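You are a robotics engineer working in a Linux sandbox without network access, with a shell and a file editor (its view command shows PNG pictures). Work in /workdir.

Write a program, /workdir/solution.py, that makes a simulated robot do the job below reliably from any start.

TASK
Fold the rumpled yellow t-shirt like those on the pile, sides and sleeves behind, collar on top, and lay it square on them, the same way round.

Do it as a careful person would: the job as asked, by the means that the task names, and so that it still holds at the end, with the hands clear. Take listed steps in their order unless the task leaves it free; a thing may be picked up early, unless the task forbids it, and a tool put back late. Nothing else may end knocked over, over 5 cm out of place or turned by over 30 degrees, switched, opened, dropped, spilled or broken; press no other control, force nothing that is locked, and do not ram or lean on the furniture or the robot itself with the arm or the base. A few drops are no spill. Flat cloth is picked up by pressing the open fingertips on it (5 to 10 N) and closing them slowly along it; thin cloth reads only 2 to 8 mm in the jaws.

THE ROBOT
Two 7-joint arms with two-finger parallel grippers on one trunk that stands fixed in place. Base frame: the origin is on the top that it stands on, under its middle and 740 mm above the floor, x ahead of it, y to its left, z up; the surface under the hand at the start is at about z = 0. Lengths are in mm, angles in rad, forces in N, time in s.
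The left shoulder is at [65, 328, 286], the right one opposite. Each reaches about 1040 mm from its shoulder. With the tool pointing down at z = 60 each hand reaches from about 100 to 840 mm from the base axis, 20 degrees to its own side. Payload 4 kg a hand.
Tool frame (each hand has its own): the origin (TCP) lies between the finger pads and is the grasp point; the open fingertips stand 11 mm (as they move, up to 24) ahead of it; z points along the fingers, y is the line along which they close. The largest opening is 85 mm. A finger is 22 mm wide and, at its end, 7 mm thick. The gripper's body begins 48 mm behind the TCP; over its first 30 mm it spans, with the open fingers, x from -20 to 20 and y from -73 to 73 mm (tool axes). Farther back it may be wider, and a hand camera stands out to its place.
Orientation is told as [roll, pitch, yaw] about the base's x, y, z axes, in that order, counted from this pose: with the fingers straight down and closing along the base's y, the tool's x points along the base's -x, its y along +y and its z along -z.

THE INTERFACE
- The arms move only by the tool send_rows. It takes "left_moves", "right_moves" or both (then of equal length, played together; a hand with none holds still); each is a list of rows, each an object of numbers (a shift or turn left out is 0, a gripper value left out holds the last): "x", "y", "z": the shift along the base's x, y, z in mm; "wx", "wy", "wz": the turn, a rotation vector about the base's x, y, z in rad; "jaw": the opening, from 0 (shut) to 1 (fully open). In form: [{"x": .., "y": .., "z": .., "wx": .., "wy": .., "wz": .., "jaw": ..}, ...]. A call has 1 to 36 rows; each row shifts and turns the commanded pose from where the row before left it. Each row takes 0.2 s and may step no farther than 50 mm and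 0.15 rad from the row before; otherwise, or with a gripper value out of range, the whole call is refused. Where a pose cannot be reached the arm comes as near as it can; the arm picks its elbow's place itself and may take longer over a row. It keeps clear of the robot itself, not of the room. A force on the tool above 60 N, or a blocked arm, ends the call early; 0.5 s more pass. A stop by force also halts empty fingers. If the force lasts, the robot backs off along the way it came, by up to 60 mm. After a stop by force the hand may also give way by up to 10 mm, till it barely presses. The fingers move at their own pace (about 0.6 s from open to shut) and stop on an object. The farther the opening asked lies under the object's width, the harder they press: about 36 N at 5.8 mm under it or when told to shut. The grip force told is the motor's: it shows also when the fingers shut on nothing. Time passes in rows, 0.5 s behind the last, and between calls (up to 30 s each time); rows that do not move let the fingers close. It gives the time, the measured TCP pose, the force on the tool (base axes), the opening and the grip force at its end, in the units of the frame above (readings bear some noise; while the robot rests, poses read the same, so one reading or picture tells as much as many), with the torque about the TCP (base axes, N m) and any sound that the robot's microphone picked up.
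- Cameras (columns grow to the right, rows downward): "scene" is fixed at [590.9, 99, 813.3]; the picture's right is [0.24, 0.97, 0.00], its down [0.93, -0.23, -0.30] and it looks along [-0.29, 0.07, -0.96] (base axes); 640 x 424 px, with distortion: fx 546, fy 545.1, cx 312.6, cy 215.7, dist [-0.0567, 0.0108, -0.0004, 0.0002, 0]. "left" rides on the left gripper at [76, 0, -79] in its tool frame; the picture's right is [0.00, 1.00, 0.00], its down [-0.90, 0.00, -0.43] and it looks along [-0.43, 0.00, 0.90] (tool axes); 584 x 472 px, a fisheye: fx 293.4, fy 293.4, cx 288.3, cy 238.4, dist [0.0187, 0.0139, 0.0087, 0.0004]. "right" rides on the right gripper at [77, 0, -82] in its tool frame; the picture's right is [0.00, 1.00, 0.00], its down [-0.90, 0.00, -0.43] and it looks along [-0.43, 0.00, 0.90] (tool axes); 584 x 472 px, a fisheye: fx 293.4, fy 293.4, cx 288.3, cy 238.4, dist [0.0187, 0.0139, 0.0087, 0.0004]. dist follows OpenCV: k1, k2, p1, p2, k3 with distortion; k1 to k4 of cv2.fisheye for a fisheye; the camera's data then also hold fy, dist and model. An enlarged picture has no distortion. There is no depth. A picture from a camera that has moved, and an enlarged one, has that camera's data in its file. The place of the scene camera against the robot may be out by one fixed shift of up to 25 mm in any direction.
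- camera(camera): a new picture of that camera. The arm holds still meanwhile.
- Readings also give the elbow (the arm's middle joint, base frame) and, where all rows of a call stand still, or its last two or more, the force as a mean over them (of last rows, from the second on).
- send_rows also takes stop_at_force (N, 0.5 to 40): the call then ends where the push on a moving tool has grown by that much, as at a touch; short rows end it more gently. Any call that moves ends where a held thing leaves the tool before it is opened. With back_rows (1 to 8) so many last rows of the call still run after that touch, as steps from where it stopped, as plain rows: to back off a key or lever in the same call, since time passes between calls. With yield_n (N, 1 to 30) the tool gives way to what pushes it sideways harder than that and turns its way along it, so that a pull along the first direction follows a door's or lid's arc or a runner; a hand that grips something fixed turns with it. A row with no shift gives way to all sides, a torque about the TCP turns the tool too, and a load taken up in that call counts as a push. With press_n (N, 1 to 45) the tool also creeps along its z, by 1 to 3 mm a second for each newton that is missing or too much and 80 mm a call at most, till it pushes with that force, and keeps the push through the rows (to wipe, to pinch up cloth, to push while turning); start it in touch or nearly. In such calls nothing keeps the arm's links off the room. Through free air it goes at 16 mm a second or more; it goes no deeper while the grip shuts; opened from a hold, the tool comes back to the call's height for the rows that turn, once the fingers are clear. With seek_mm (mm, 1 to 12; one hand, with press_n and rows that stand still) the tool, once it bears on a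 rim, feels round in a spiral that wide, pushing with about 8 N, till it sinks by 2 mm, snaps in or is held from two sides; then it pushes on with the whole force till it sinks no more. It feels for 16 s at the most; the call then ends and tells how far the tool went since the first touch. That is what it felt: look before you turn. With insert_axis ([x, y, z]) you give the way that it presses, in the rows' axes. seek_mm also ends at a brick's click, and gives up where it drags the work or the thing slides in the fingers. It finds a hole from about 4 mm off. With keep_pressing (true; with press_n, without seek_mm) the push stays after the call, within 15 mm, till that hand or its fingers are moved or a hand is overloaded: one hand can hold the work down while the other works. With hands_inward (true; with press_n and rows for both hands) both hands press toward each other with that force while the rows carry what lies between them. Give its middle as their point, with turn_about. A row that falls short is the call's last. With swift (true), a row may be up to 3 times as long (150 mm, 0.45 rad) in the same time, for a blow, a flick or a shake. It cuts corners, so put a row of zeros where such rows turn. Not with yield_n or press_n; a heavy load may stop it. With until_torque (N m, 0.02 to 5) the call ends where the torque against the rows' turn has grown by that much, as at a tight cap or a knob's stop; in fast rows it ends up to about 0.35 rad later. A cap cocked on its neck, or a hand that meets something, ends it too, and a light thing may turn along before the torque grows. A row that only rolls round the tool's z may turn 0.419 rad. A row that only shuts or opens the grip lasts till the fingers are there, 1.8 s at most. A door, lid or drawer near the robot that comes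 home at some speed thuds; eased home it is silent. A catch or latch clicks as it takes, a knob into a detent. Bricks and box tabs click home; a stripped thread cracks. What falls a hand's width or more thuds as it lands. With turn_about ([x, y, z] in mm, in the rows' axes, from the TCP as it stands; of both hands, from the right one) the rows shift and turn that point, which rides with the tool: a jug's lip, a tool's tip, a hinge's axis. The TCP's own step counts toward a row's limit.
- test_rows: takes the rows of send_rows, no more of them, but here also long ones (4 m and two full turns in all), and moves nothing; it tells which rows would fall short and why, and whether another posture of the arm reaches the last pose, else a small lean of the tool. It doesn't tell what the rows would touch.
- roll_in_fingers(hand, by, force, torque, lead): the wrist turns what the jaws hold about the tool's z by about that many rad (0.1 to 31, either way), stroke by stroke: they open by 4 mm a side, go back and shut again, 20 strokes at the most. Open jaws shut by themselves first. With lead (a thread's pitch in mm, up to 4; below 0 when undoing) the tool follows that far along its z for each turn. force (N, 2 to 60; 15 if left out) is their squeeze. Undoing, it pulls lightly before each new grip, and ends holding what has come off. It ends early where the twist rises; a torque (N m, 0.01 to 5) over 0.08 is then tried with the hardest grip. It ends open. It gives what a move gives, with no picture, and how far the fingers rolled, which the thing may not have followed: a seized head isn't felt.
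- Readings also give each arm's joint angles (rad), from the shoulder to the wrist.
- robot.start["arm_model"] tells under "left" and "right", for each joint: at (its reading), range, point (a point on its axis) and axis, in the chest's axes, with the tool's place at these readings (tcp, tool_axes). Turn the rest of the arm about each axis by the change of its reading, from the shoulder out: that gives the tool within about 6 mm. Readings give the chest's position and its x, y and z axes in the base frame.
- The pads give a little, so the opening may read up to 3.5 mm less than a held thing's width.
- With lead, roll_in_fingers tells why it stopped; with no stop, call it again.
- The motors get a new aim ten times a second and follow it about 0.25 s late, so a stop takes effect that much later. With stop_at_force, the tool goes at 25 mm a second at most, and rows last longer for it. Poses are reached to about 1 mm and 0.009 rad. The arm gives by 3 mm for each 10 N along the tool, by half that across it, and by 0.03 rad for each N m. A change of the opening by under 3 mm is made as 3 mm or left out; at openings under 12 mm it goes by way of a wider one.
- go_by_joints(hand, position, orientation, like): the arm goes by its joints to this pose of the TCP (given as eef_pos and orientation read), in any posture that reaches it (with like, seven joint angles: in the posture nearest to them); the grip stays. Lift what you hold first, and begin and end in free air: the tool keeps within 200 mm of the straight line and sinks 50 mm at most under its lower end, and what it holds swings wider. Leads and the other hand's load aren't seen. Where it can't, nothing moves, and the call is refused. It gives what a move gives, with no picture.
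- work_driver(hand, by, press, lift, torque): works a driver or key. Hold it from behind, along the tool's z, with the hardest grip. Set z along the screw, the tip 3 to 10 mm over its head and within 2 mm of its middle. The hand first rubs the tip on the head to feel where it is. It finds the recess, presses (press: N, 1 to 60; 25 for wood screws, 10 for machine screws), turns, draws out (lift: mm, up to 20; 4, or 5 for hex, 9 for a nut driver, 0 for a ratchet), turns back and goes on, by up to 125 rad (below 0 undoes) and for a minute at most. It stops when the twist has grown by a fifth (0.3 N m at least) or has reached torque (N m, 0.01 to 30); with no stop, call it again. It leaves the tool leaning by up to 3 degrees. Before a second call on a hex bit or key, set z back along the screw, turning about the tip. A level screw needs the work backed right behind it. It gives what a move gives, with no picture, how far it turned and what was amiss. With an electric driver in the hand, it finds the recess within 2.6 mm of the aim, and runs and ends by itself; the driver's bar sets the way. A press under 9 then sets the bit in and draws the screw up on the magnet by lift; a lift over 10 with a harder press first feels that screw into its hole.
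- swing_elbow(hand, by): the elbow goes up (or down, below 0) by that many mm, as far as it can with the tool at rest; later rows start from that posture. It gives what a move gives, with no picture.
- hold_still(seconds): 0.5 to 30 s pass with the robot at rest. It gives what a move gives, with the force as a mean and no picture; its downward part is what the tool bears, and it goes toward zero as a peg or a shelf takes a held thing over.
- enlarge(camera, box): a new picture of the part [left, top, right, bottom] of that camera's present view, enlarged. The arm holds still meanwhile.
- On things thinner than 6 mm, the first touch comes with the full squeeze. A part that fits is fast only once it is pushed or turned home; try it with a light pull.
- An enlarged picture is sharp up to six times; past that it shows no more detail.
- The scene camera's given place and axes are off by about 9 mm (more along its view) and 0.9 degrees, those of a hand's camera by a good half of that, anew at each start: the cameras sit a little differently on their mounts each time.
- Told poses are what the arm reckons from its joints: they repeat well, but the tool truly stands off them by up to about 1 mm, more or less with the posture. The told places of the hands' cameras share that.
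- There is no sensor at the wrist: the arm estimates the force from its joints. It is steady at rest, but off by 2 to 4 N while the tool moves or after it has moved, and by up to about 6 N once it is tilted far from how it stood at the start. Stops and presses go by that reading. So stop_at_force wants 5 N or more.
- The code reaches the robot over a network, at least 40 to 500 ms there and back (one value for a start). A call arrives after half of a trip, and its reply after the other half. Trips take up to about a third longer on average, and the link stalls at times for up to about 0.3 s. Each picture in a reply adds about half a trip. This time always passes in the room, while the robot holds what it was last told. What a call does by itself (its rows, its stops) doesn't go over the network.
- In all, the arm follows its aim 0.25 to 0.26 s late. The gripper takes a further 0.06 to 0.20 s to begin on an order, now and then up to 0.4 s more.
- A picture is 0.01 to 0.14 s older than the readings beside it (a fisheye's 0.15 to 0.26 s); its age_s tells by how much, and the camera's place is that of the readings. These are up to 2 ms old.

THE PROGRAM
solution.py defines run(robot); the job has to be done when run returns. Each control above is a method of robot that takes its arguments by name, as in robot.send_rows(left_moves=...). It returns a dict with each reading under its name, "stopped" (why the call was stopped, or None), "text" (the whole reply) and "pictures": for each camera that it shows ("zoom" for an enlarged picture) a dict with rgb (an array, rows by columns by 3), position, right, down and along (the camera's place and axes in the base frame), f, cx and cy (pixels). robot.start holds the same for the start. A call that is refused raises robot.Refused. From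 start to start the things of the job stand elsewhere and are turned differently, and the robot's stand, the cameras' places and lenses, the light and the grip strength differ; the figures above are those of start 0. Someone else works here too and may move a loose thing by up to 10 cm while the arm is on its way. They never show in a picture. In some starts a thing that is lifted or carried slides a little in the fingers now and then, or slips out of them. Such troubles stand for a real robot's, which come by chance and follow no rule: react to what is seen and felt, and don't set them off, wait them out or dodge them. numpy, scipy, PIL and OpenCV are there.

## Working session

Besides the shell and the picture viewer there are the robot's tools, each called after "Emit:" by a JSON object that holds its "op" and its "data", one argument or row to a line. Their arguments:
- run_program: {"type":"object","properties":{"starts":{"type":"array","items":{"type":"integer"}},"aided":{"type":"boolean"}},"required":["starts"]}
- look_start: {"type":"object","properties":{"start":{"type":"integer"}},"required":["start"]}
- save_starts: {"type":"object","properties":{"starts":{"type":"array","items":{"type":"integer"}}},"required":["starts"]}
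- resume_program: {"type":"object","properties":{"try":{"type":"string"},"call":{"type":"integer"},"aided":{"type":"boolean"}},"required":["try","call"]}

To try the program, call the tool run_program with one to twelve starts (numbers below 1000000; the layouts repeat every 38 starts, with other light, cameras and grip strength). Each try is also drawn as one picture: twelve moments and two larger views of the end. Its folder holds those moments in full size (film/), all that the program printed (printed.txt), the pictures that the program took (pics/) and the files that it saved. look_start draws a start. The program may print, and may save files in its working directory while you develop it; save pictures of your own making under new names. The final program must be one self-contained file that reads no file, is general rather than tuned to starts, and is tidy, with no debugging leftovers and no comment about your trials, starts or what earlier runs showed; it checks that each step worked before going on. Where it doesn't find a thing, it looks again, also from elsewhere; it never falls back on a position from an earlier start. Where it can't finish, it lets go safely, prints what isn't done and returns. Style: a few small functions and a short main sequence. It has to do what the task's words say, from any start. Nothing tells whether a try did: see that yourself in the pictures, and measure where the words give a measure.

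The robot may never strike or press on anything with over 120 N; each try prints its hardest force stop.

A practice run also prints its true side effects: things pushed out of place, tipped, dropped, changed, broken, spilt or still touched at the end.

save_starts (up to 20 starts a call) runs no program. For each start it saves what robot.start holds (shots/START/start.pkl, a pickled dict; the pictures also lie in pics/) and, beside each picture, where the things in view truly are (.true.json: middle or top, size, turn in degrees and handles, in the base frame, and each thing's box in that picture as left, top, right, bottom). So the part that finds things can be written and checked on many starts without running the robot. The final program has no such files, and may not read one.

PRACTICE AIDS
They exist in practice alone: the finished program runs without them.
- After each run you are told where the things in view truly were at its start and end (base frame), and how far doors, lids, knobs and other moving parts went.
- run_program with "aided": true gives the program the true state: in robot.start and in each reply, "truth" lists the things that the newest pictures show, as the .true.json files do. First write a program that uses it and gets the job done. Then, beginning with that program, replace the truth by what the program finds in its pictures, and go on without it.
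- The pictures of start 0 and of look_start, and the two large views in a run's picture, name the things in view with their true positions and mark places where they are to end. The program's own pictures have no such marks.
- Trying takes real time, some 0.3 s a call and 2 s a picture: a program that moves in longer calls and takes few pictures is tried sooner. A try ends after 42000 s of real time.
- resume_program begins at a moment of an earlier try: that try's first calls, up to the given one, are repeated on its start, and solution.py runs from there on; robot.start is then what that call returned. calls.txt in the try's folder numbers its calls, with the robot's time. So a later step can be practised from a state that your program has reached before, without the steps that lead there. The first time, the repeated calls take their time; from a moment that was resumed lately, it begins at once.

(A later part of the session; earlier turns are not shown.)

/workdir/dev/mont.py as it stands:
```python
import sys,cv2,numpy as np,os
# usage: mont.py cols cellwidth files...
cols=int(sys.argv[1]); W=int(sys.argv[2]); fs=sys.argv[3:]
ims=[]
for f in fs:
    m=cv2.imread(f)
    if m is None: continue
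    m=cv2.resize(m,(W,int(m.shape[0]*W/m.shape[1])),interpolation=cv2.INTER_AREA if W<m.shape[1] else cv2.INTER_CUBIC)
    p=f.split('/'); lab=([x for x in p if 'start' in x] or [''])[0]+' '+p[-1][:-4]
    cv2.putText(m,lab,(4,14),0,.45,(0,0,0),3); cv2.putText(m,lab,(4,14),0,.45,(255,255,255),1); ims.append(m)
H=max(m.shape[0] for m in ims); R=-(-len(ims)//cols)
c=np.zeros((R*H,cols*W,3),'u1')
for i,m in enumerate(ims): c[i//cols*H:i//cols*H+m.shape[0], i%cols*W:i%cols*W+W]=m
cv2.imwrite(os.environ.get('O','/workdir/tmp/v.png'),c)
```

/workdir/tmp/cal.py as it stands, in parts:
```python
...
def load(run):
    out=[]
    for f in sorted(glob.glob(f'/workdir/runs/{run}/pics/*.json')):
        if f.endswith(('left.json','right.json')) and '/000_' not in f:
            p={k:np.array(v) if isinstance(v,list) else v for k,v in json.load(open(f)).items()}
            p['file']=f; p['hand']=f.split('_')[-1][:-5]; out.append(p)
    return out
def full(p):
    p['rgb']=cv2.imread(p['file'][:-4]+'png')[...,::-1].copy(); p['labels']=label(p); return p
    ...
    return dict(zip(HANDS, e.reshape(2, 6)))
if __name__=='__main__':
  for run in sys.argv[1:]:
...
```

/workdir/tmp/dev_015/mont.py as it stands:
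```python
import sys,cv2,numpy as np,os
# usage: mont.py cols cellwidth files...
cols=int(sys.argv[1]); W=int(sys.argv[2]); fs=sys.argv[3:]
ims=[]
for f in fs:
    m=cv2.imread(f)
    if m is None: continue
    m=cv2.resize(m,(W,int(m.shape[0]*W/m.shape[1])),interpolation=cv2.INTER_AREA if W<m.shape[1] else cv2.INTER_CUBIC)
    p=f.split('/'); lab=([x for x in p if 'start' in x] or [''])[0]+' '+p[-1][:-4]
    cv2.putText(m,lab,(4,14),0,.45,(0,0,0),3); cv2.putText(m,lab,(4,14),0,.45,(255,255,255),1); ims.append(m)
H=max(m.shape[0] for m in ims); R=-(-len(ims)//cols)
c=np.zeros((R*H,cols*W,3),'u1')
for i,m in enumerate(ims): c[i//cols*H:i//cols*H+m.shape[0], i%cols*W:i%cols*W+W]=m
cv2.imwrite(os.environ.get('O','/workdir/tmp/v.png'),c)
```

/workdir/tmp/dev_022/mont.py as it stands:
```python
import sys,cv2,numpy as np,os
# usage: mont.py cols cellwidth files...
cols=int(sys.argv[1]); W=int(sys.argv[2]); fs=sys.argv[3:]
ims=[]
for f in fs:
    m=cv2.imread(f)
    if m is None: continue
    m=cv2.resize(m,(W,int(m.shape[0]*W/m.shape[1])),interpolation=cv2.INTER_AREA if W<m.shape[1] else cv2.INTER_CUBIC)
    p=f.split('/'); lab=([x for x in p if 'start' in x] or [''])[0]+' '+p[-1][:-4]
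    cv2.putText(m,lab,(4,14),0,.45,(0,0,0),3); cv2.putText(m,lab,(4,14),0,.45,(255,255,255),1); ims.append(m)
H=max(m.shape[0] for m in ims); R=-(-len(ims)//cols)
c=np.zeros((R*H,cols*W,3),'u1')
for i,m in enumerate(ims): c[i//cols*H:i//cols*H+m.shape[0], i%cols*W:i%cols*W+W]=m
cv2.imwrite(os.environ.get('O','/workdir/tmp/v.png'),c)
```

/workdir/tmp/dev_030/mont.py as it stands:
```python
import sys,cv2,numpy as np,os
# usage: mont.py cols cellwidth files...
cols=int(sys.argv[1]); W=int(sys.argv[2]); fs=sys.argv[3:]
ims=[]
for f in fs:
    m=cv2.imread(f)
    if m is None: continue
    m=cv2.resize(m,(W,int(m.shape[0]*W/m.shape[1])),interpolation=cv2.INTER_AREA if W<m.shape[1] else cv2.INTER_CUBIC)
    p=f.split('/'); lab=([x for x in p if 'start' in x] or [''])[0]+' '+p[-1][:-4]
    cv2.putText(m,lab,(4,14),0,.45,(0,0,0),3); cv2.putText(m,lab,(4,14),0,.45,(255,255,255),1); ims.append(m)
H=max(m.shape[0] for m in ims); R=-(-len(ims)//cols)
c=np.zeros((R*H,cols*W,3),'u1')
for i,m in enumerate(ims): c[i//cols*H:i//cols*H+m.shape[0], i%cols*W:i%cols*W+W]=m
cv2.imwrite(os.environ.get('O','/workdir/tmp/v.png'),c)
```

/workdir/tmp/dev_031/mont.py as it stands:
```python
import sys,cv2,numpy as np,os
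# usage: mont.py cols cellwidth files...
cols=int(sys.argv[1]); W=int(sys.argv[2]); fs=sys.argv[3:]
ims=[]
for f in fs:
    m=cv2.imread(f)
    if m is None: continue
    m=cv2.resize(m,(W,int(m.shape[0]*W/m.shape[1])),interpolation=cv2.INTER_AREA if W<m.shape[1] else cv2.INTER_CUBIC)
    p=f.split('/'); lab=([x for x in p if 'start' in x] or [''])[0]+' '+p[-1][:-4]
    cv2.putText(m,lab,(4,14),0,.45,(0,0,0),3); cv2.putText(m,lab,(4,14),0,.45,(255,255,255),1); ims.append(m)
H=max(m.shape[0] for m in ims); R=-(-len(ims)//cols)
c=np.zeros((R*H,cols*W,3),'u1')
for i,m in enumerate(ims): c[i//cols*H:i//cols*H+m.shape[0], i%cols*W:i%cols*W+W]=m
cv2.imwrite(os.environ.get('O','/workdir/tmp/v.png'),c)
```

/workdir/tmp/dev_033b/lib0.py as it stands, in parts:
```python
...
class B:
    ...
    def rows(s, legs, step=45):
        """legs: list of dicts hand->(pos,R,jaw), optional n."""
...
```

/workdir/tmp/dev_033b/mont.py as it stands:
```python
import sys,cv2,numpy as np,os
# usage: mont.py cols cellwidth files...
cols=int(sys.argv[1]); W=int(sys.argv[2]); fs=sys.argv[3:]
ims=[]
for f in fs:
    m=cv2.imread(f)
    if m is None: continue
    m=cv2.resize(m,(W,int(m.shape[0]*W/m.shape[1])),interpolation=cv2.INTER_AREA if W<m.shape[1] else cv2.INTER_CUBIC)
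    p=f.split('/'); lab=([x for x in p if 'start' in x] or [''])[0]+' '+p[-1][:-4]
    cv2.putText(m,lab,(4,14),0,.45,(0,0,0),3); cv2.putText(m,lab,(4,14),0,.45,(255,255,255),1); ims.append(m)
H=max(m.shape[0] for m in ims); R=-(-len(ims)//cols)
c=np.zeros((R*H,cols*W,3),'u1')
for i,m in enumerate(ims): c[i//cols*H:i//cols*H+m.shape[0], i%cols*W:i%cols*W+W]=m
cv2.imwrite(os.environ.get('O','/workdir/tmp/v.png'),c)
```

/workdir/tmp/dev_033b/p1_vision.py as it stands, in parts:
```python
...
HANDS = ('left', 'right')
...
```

View /workdir/tmp/v.png

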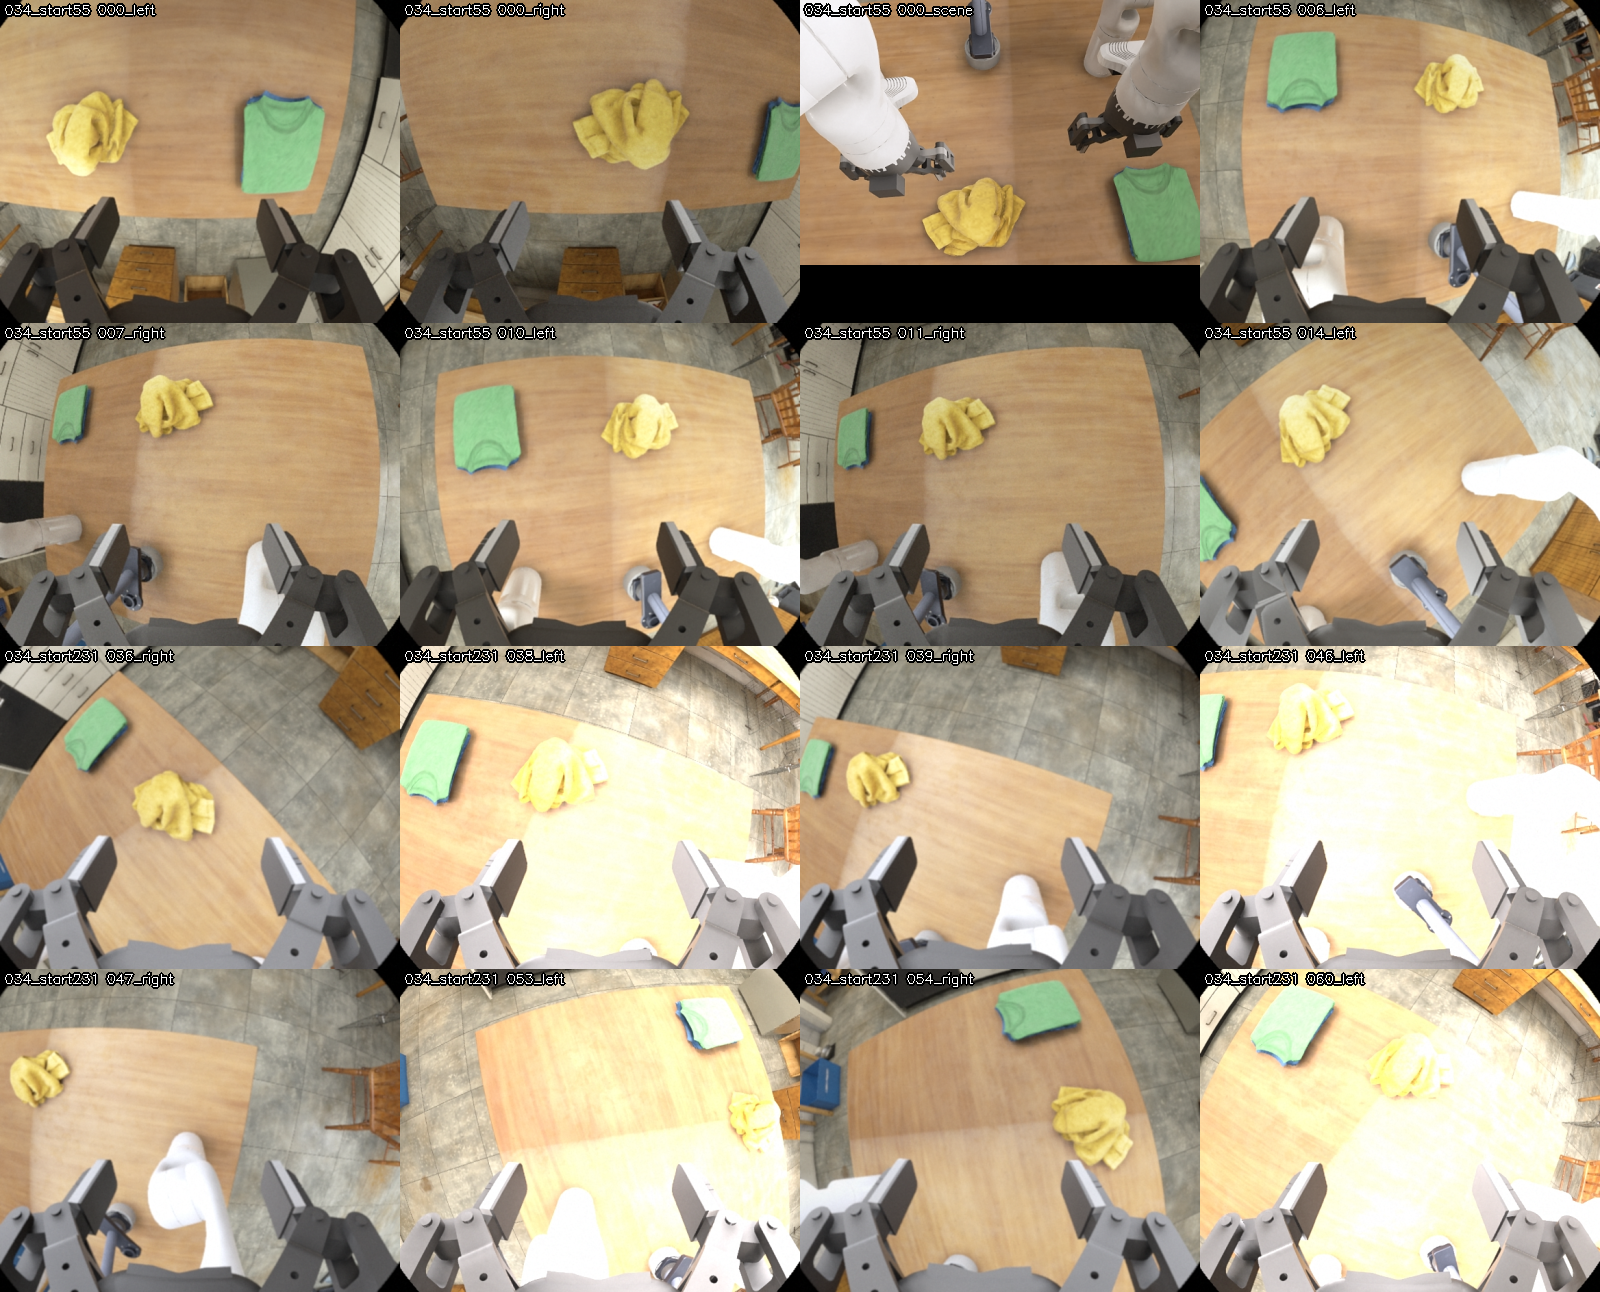

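Emit:
{"op": "save_starts", "data": {
  "starts": [300,301,302,303,304,305,306,307,308,309,310,311,312,313,314,315,316,317,318,319]
}}

```text
shots/300: start.pkl, pics/000_scene.true.json, pics/000_right.true.json, pics/000_left.true.json
shots/301: start.pkl, pics/000_scene.true.json, pics/000_right.true.json, pics/000_left.true.json
shots/302: start.pkl, pics/000_scene.true.json, pics/000_right.true.json, pics/000_left.true.json
shots/303: start.pkl, pics/000_scene.true.json, pics/000_right.true.json, pics/000_left.true.json
shots/304: start.pkl, pics/000_scene.true.json, pics/000_right.true.json, pics/000_left.true.json
shots/305: start.pkl, pics/000_scene.true.json, pics/000_right.true.json, pics/000_left.true.json
shots/306: start.pkl, pics/000_scene.true.json, pics/000_right.true.json, pics/000_left.true.json
shots/307: start.pkl, pics/000_scene.true.json, pics/000_right.true.json, pics/000_left.true.json
shots/308: start.pkl, pics/000_scene.true.json, pics/000_right.true.json, pics/000_left.true.json
shots/309: start.pkl, pics/000_scene.true.json, pics/000_right.true.json, pics/000_left.true.json
shots/310: start.pkl, pics/000_scene.true.json, pics/000_right.true.json, pics/000_left.true.json
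shots/311: start.pkl, pics/000_scene.true.json, pics/000_right.true.json, pics/000_left.true.json
shots/312: start.pkl, pics/000_scene.true.json, pics/000_right.true.json, pics/000_left.true.json
shots/313: start.pkl, pics/000_scene.true.json, pics/000_right.true.json, pics/000_left.true.json
shots/314: start.pkl, pics/000_scene.true.json, pics/000_right.true.json, pics/000_left.true.json
shots/315: start.pkl, pics/000_scene.true.json, pics/000_right.true.json, pics/000_left.true.json
shots/316: start.pkl, pics/000_scene.true.json, pics/000_right.true.json, pics/000_left.true.json
shots/317: start.pkl, pics/000_scene.true.json, pics/000_right.true.json, pics/000_left.true.json
shots/318: start.pkl, pics/000_scene.true.json, pics/000_right.true.json, pics/000_left.true.json
shots/319: start.pkl, pics/000_scene.true.json, pics/000_right.true.json, pics/000_left.true.json
```

Emit:
{"op": "save_starts", "data": {
  "starts": [320,321,322,323,324,325,326,327,328,329,330,331,332,333,334,335,336,337,338,339]
}}

```text
shots/320: start.pkl, pics/000_scene.true.json, pics/000_right.true.json, pics/000_left.true.json
shots/321: start.pkl, pics/000_scene.true.json, pics/000_right.true.json, pics/000_left.true.json
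shots/322: start.pkl, pics/000_scene.true.json, pics/000_right.true.json, pics/000_left.true.json
shots/323: start.pkl, pics/000_scene.true.json, pics/000_right.true.json, pics/000_left.true.json
shots/324: start.pkl, pics/000_scene.true.json, pics/000_right.true.json, pics/000_left.true.json
shots/325: start.pkl, pics/000_scene.true.json, pics/000_right.true.json, pics/000_left.true.json
shots/326: start.pkl, pics/000_scene.true.json, pics/000_right.true.json, pics/000_left.true.json
shots/327: start.pkl, pics/000_scene.true.json, pics/000_right.true.json, pics/000_left.true.json
shots/328: start.pkl, pics/000_scene.true.json, pics/000_right.true.json, pics/000_left.true.json
shots/329: start.pkl, pics/000_scene.true.json, pics/000_right.true.json, pics/000_left.true.json
shots/330: start.pkl, pics/000_scene.true.json, pics/000_right.true.json, pics/000_left.true.json
shots/331: start.pkl, pics/000_scene.true.json, pics/000_right.true.json, pics/000_left.true.json
shots/332: start.pkl, pics/000_scene.true.json, pics/000_right.true.json, pics/000_left.true.json
shots/333: start.pkl, pics/000_scene.true.json, pics/000_right.true.json, pics/000_left.true.json
shots/334: start.pkl, pics/000_scene.true.json, pics/000_right.true.json, pics/000_left.true.json
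shots/335: start.pkl, pics/000_scene.true.json, pics/000_right.true.json, pics/000_left.true.json
shots/336: start.pkl, pics/000_scene.true.json, pics/000_right.true.json, pics/000_left.true.json
shots/337: start.pkl, pics/000_scene.true.json, pics/000_right.true.json, pics/000_left.true.json
shots/338: start.pkl, pics/000_scene.true.json, pics/000_right.true.json, pics/000_left.true.json
shots/339: start.pkl, pics/000_scene.true.json, pics/000_right.true.json, pics/000_left.true.json
```

```bash
cd /workdir/tmp; cat > lv.py <<'EOF'
from cal import *
COL=np.array([(0,0,0),(120,120,120),(60,100,170),(0,255,255),(0,200,0)],'u1')
def sheet(ims,n,f='v.png'):
    ims=ims+[ims[0]*0]*(-len(ims)%n); cv2.imwrite(f,np.vstack([np.hstack(ims[i:i+n]) for i in range(0,len(ims),n)]))
def pair(p,w=390):
    a=p['rgb'][:340,:,::-1].copy(); b=COL[p['labels']][:340]; h=int(340*w/584)
    a=cv2.resize(a,(w,h),interpolation=cv2.INTER_AREA); cv2.putText(a,p['file'].replace('/workdir/','').replace('/pics/',' ')[5:-5],(2,12),0,.42,(0,0,255),1)
    return [a,cv2.resize(b,(w,h),interpolation=cv2.INTER_AREA)]
if __name__=='__main__':
    ims=[]
    for a in sys.argv[1:]:
        run,idx=a.split(':'); P=load(run)
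        for i in eval('['+idx+']'): ims+=pair(full(P[i]))
    sheet(ims,4)
EOF
python3 lv.py 034_start55:0,1,2,3,4,5 034_start231:0,1,2,3,14,15; cat ../runs/034_start231/pics/038_left.json
```

```text
{"position": [417.0, -20.2, 504.9], "right": [-0.5088, -0.841, 0.1839], "down": [-0.8609, 0.4978, -0.1051], "along": [-0.0032, -0.2117, -0.9773], "f": 293.4, "cx": 288.3, "cy": 238.4, "fy": 293.4, "dist": [0.0187, 0.0139, 0.0087, 0.0004], "model": "fisheye", "age_s": 0.189}
```

View /workdir/tmp/v.png

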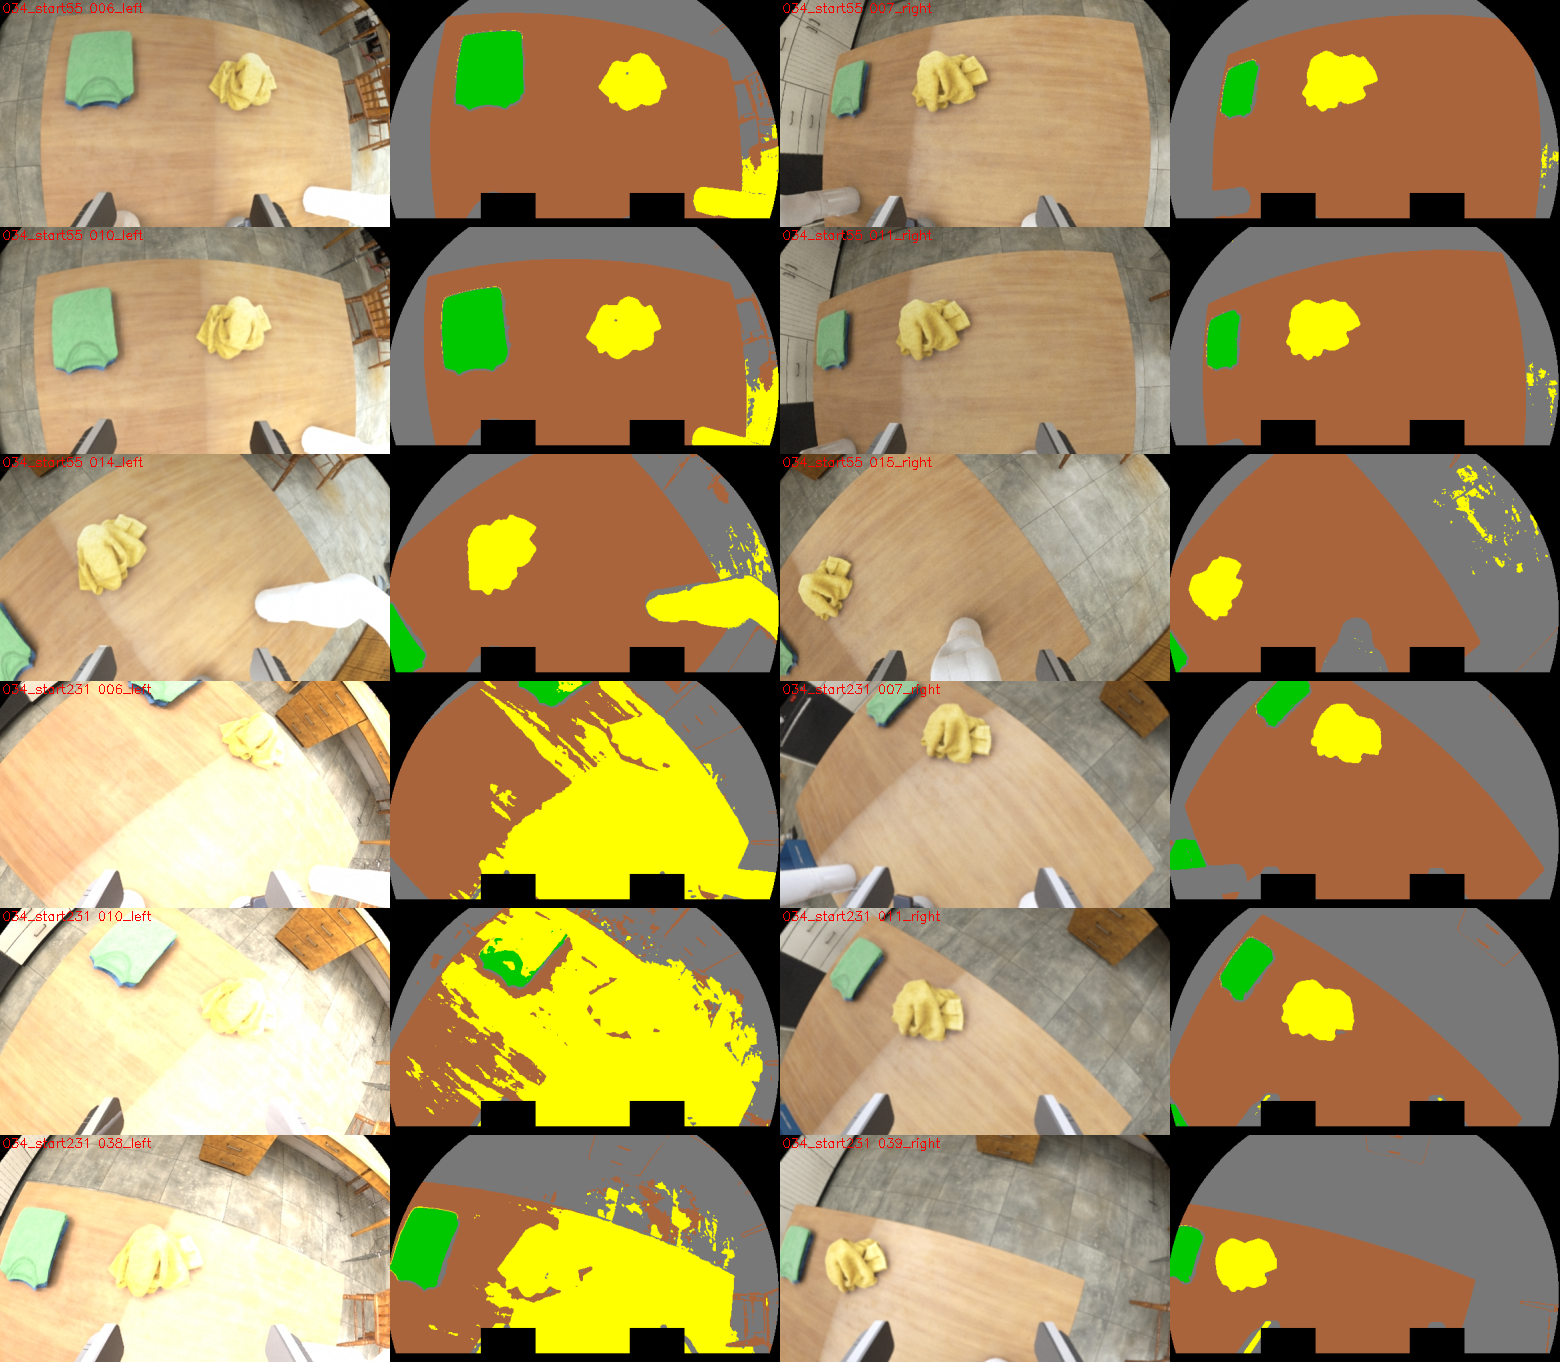

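```bash
cd /workdir/tmp; cat > ex.py <<'EOF'
from lv import *
seen=set(); rows=[]
for d in sorted(glob.glob('/workdir/runs/0[123]*_start*'))[::-1]:
    s=int(d.split('start')[1]); P=load(d.split('/')[-1])
    if s in seen or len(P)<16: continue
    seen.add(s); o=[]
    for h in HANDS:
        Q=[p for p in P if p['hand']==h][:14]; c=[]
        for p in Q:
            im=cv2.imread(p['file'][:-4]+'png')[40:290,120:460]; c.append([(im[...,2]>250).mean(),(im[...,1]>250).mean()])
        im=cv2.imread(d+f'/pics/000_{h}.png')
        o+=[*np.mean(c,0),np.max(c,0)[1],im.mean()/255]
    rows.append([s,s%38,*o])
rows.sort(key=lambda r:-max(r[2],r[6]))
for r in rows: print(r[:2],np.round(r[2:6],2),np.round(r[6:],2))
EOF
python3 ex.py; cd ..; python3 dev/mont.py 3 500 runs/034_start231/pics/000_*.png
```

```text
[ WARN:0@18.349] global loadsave.cpp:275 findDecoder imread_('/workdir/runs/029_start27/pics/000_left.png'): can't open/read file: check file path/integrity
Traceback (most recent call last):
  File "/workdir/tmp/ex.py", line 12, in <module>
    o+=[*np.mean(c,0),np.max(c,0)[1],im.mean()/255]
                                     ^^^^^^^
AttributeError: 'NoneType' object has no attribute 'mean'
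```

View /workdir/tmp/v.png

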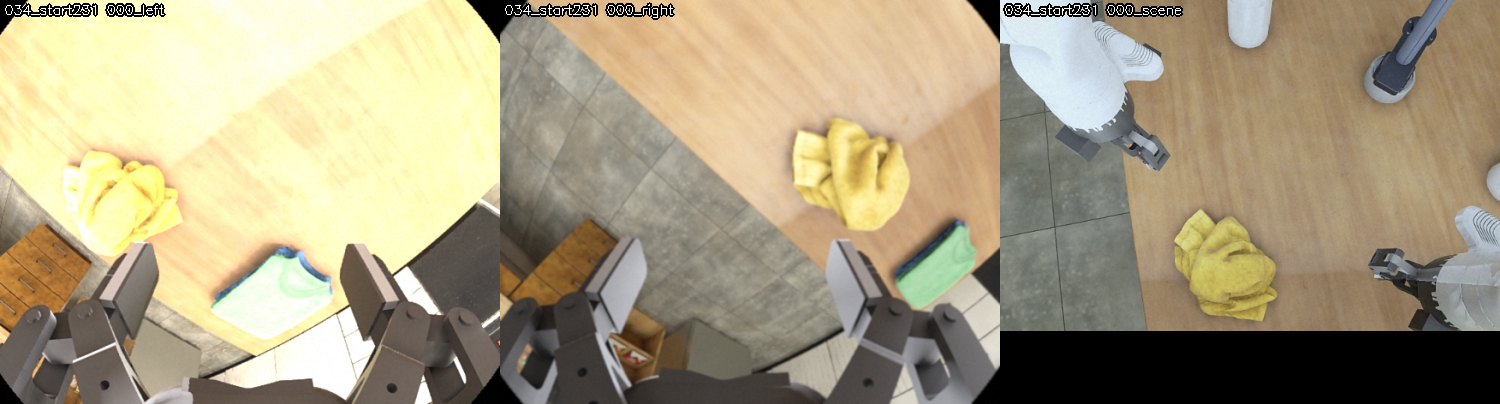

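```bash
cd /workdir/tmp; cat > ex.py <<'EOF'
from lv import *
seen={}
for d in sorted(glob.glob('/workdir/runs/0*_start*'))+glob.glob('/workdir/shots/*'):
    import os
    if os.path.exists(d+'/pics/000_left.png'): seen[int(re.findall(r'\d+',d)[-1])]=d
rows=[]
for s,d in seen.items():
    o=[]
    for h in (*HANDS,'scene'):
        im=cv2.imread(d+f'/pics/000_{h}.png'); c=im[30:280,120:460]; o+=[(c[...,2]>248).mean(),(c[...,1]>248).mean(),im.mean()/255]
    rows.append([s,s%38,*o])
rows.sort(key=lambda r:-max(r[4],r[7]))
print(len(rows))
for r in rows[:22]+rows[-3:]: print(r[:2],np.round(r[2:5],2),np.round(r[5:8],2),np.round(r[8:],2))
a=np.array(rows); print(np.corrcoef(a[:,[4,7,10]].T).round(2)); print(np.sort(a[:,[4,7]].ravel()).round(2))
pick=sorted([(r[4+3*i],r[0],h) for r in rows for i,h in enumerate(HANDS)])[::-1]
ims=[]
for _,s,h in pick[:12]+pick[-3:]:
    f=seen[s]+f'/pics/000_{h}.json'; p={k:np.array(v) if isinstance(v,list) else v for k,v in json.load(open(f)).items()}; p['file']=f; ims+=pair(full(p),290)
sheet(ims,6)
EOF
python3 ex.py
```

```text
119
[231, 3] [0.99 0.71 0.76] [0.05 0.   0.57] [0.   0.   0.55]
[328, 24] [0.04 0.02 0.71] [0.04 0.02 0.69] [0.   0.   0.58]
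[50, 12] [0.93 0.07 0.7 ] [0.   0.   0.47] [0.   0.   0.58]
[329, 25] [0.   0.   0.57] [0.72 0.22 0.7 ] [0.   0.   0.63]
[325, 21] [0.   0.   0.61] [0.33 0.07 0.69] [0.   0.   0.57]
[303, 37] [0.49 0.14 0.67] [0.21 0.02 0.64] [0.   0.   0.59]
[21, 21] [0.15 0.11 0.65] [0.06 0.05 0.67] [0.01 0.   0.58]
[78, 2] [0.62 0.21 0.66] [0.  0.  0.5] [0.   0.   0.56]
[132, 18] [0.   0.   0.55] [0.37 0.   0.65] [0.   0.01 0.67]
[6, 6] [0.09 0.09 0.65] [0.   0.   0.55] [0.   0.   0.63]
[326, 22] [0.04 0.   0.56] [0.51 0.03 0.64] [0.   0.   0.55]
[338, 34] [0.3  0.11 0.64] [0.01 0.01 0.61] [0.   0.   0.63]
[24, 24] [0.   0.   0.64] [0.   0.   0.56] [0.   0.   0.55]
[301, 35] [0.24 0.06 0.64] [0.  0.  0.5] [0.   0.   0.57]
[56, 18] [0.49 0.18 0.64] [0.01 0.   0.58] [0.08 0.09 0.69]
[45, 7] [0.04 0.02 0.63] [0.   0.   0.55] [0.   0.01 0.6 ]
[75, 37] [0.06 0.03 0.62] [0.03 0.   0.59] [0.   0.   0.55]
[48, 10] [0.   0.   0.52] [0.02 0.   0.61] [0.   0.   0.62]
[300, 34] [0.02 0.01 0.61] [0.   0.   0.48] [0.01 0.02 0.61]
[333, 29] [0.   0.   0.51] [0.13 0.06 0.61] [0.07 0.   0.62]
[117, 3] [0.05 0.   0.6 ] [0.   0.   0.53] [0.   0.   0.59]
[59, 21] [0.   0.   0.55] [0.  0.  0.6] [0.   0.   0.56]
[337, 33] [0.   0.   0.45] [0.   0.   0.35] [0.   0.   0.59]
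[304, 0] [0.   0.   0.44] [0.   0.   0.41] [0.   0.   0.55]
[16, 16] [0.   0.   0.43] [0.   0.   0.38] [0.   0.   0.54]
[[1.   0.45 0.3 ]
 [0.45 1.   0.26]
 [0.3  0.26 1.  ]]
[0.35 0.35 0.38 0.39 0.41 0.41 0.42 0.42 0.42 0.42 0.42 0.43 0.43 0.43
 0.43 0.43 0.44 0.44 0.44 0.44 0.45 0.45 0.45 0.45 0.45 0.45 0.45 0.45
 0.45 0.45 0.46 0.46 0.46 0.46 0.46 0.46 0.47 0.47 0.47 0.47 0.47 0.47
 0.47 0.47 0.47 0.48 0.48 0.48 0.48 0.48 0.48 0.48 0.48 0.48 0.48 0.48
 0.48 0.48 0.48 0.48 0.48 0.48 0.48 0.48 0.48 0.48 0.48 0.48 0.48 0.49
 0.49 0.49 0.49 0.49 0.49 0.49 0.49 0.49 0.49 0.49 0.49 0.49 0.49 0.49
 0.5  0.5  0.5  0.5  0.5  0.5  0.5  0.5  0.5  0.5  0.5  0.5  0.5  0.5
 0.5  0.5  0.5  0.5  0.5  0.5  0.5  0.5  0.5  0.51 0.51 0.51 0.51 0.51
 0.51 0.51 0.51 0.51 0.51 0.51 0.51 0.51 0.51 0.51 0.51 0.51 0.51 0.52
 0.52 0.52 0.52 0.52 0.52 0.52 0.52 0.52 0.52 0.52 0.52 0.52 0.53 0.53
 0.53 0.53 0.53 0.53 0.53 0.53 0.53 0.53 0.53 0.53 0.54 0.54 0.54 0.54
 0.54 0.54 0.54 0.54 0.54 0.54 0.54 0.55 0.55 0.55 0.55 0.55 0.55 0.55
 0.55 0.55 0.55 0.55 0.55 0.55 0.55 0.55 0.55 0.55 0.55 0.56 0.56 0.56
 0.56 0.56 0.56 0.56 0.56 0.56 0.56 0.56 0.56 0.57 0.57 0.57 0.57 0.57
 0.57 0.57 0.57 0.57 0.58 0.58 0.58 0.58 0.58 0.58 0.58 0.59 0.59 0.59
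 0.59 0.6  0.6  0.61 0.61 0.61 0.61 0.61 0.62 0.63 0.64 0.64 0.64 0.64
 0.64 0.64 0.65 0.65 0.65 0.66 0.67 0.67 0.69 0.69 0.7  0.7  0.71 0.76]
```

View /workdir/tmp/v.png

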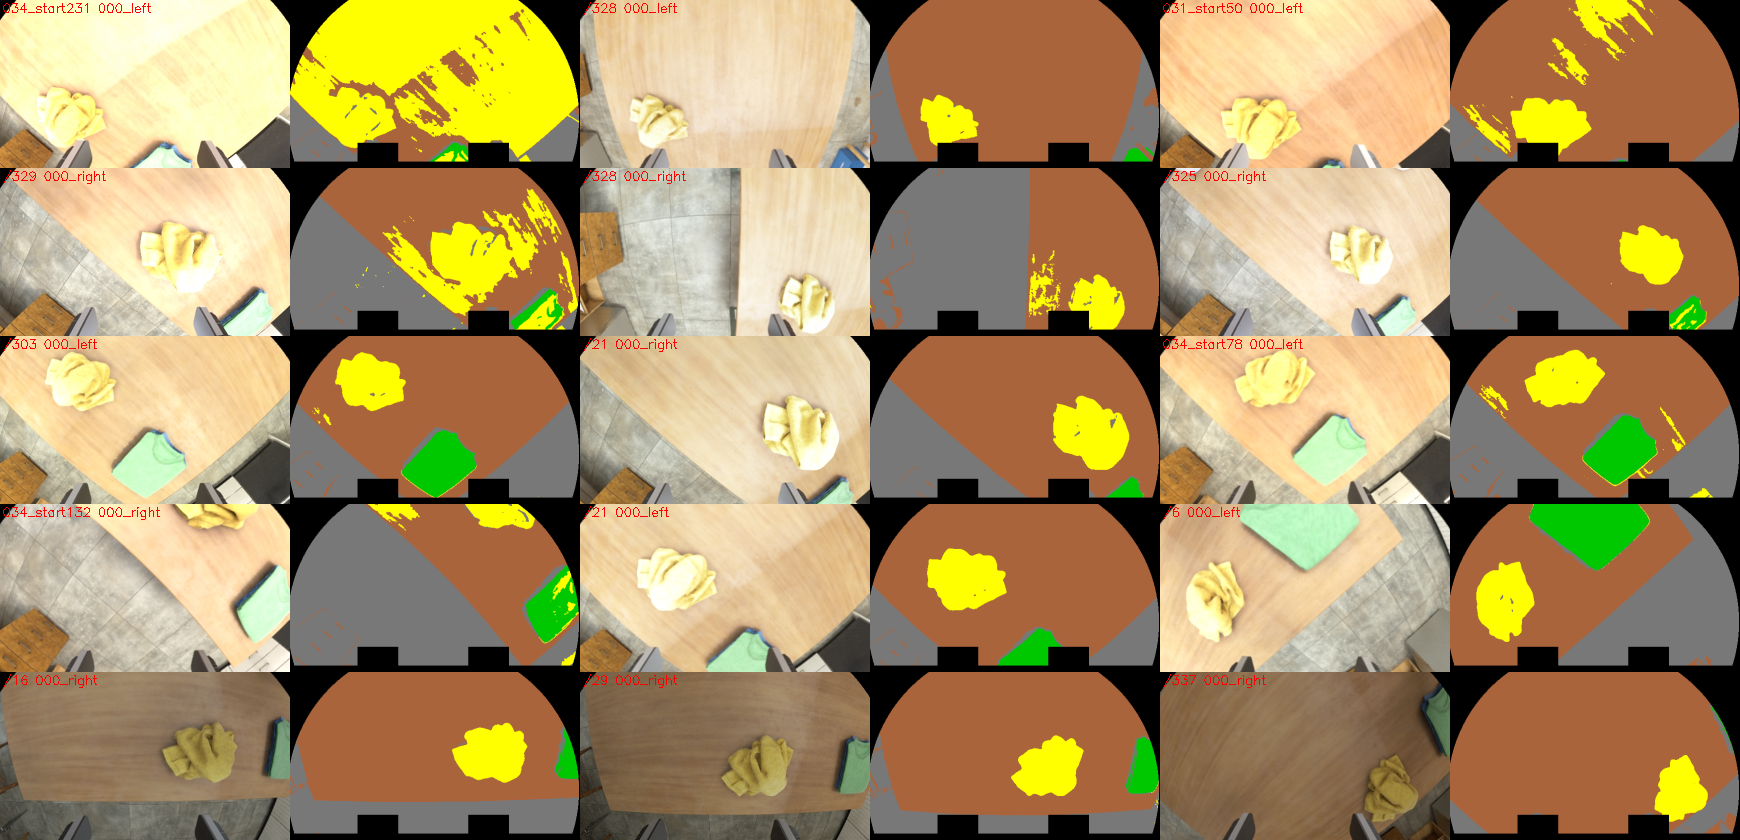

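```bash
cd /workdir; python3 dev/mont.py 5 360 runs/034_start{39,45,47,53,66,67,78,119,132}/z_end1.png; grep -n -A22 '^half' runs/034_start89/log.txt | cut -c1-420
```

```text
82:half [626.34, 98.66, -151.26] [[36.0, -59.16], [45.51, 59.16]] [[369.6, -59.16], [369.6, 59.16]] 0.0
83-track fold 2.16 left: [566.32, 133.21, 5.0, -0.78, 0.0, 0.0, 0.0] -> [273.85, -27.27, 26.0, -0.78, 0.35, 0.19, 0.0] right: [614.9, 24.9, 5.0, 2.07, 0.0, 0.0, 0.0] -> [330.78, -131.0, 26.0, 2.07, 0.23, 0.1, 0.0]
84-  travel[36] t=229.0 r=1333 l:[584, 149, 128] F[2, 0, 2] w47.2 q-1.1,3.0 r:[636, 38, 129] F[1, 2, 0] w47.2 q0.4,-1.5
85-  travel[1] t=229.9 r=1334 l:[583, 149, 128] F[2, 1, 2] w47.2 q-1.1,3.0 r:[636, 38, 129] F[1, 2, 0] w47.2 q0.4,-1.5
86-  pinch[3] t=231.4 r=1341 l:[582, 150, 29] F[-1, 2, 2] w47.2 q-1.0,2.9 r:[636, 36, 29] F[1, 1, -1] w47.2 q0.4,-1.5
87-  pinch[16] t=235.5 r=1412 l:[568, 134, 28] F[3, 3, 8] w5.2 q-1.0,2.8 r:[618, 27, 28] F[1, 2, 6] w6.4 q0.4,-1.5
88-  follow[12] t=238.7 r=1480 l:[264, -32, 45] F[2, 1, 0] w4.8 q-0.8,1.7 r:[322, -136, 44] F[-2, 2, 0] w5.6 q0.1,-1.4
89-  let_go[3] t=240.0 r=1502 l:[219, -56, 55] F[4, 2, 1] w28.1 q-0.8,1.6 r:[281, -158, 55] F[1, 4, -2] w27.6 q0.3,-1.4
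90-  let_go[2] t=241.2 r=1521 l:[220, -41, 146] F[1, 1, 1] w28.1 q-0.9,1.8 r:[282, -173, 145] F[0, 2, -1] w27.6 q0.7,-1.6
91-  travel[34] t=248.8 r=1532 l:[389, 379, 399] F[2, 0, 1] w85.2 q-0.8,0.1 r:[390, -380, 400] F[0, 2, -2] w84.8 q1.4,0.3
92-  travel[10] t=259.1 r=1541 l:[235, 193, 421] F[2, 2, 0] w85.2 q-0.2,-0.0 r:[193, -275, 428] F[3, 1, 0] w84.8 q-0.0,-0.1
93-   TRUE fold_half name=yellow t-shirt centre=[334.0, -71.0, 13.0] corners=[[220.0, -9.0, 7.0], [258.0, -193.0, 1.0], [450.0, -139.0, 20.0], [409.0, 41.0, 8.0]] top_z=45.0 own_corners=[[238.0, -55.0, 7.0], [255.0, -144.0, 15.0], [315.0, -146.0, 10.0], [300.0, -13.0, 9.0]] lies_open=0.29 neck=[225.0, -102.0, 2.0]
94-packet [-10.9, -99.18] [243.85, 122.58] [[6.0, 216.0], [0.0, 230.0], [22.0, 233.0]]
95-side 1.0 [[40.01, 97.16]] [[40.01, 72.16]]
96-track fold 0.0 right: [437.66, -115.7, 5.0, 3.64, 0.0, 0.0, 0.0] -> [425.63, -93.78, 20.0, 3.64, 0.19, -0.35, 0.0]
97-  travel[15] t=263.7 r=1547 l:[390, 380, 400] F[0, -1, 2] w85.2 q0.0,0.2 r:[449, -136, 129] F[-1, -1, -1] w46.8 q-0.1,-0.0
98-  pinch[3] t=265.1 r=1555 l:[390, 380, 400] F[0, -1, 2] w85.2 q0.0,0.2 r:[449, -136, 30] F[1, 1, 4] w47.2 q-0.1,-0.0
99-  pinch[16] t=269.0 r=1629 l:[390, 380, 400] F[0, -1, 2] w85.2 q0.0,0.2 r:[439, -117, 32] F[1, -1, 6] w4.8 q-0.1,-0.1
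100-  follow[6] t=270.9 r=1665 l:[390, 380, 400] F[0, -1, 2] w85.2 q0.0,0.2 r:[420, -85, 40] F[1, 0, -1] w4.0 q0.2,-0.6
101-  let_go[2] t=272.3 r=1690 l:[390, 380, 400] F[0, -1, 2] w85.2 q0.0,0.2 r:[402, -53, 56] F[1, -1, 0] w28.1 q0.2,-0.6
102-  let_go[2] t=273.4 r=1706 l:[390, 380, 400] F[0, -1, 2] w85.2 q0.0,0.2 r:[402, -68, 146] F[0, 1, 0] w28.1 q0.2,-0.5
103-  travel[16] t=277.4 r=1710 l:[245, 176, 424] F[0, 1, -2] w85.2 q-0.2,-0.1 r:[192, -282, 433] F[2, 2, -1] w85.2 q0.0,-0.7
104-   TRUE fold_side name=yellow t-shirt centre=[332.0, -65.0, 14.0] corners=[[220.0, -9.0, 7.0], [261.0, -193.0, 3.0], [437.0, -106.0, 7.0], [408.0, 43.0, 8.0]] top_z=49.0 own_corners=[[238.0, -54.0, 7.0], [257.0, -145.0, 15.0], [317.0, -142.0, 11.0], [300.0, -13.0, 9.0]] lies_open=0.27 neck=[225.0, -102.0, 2.0]
```

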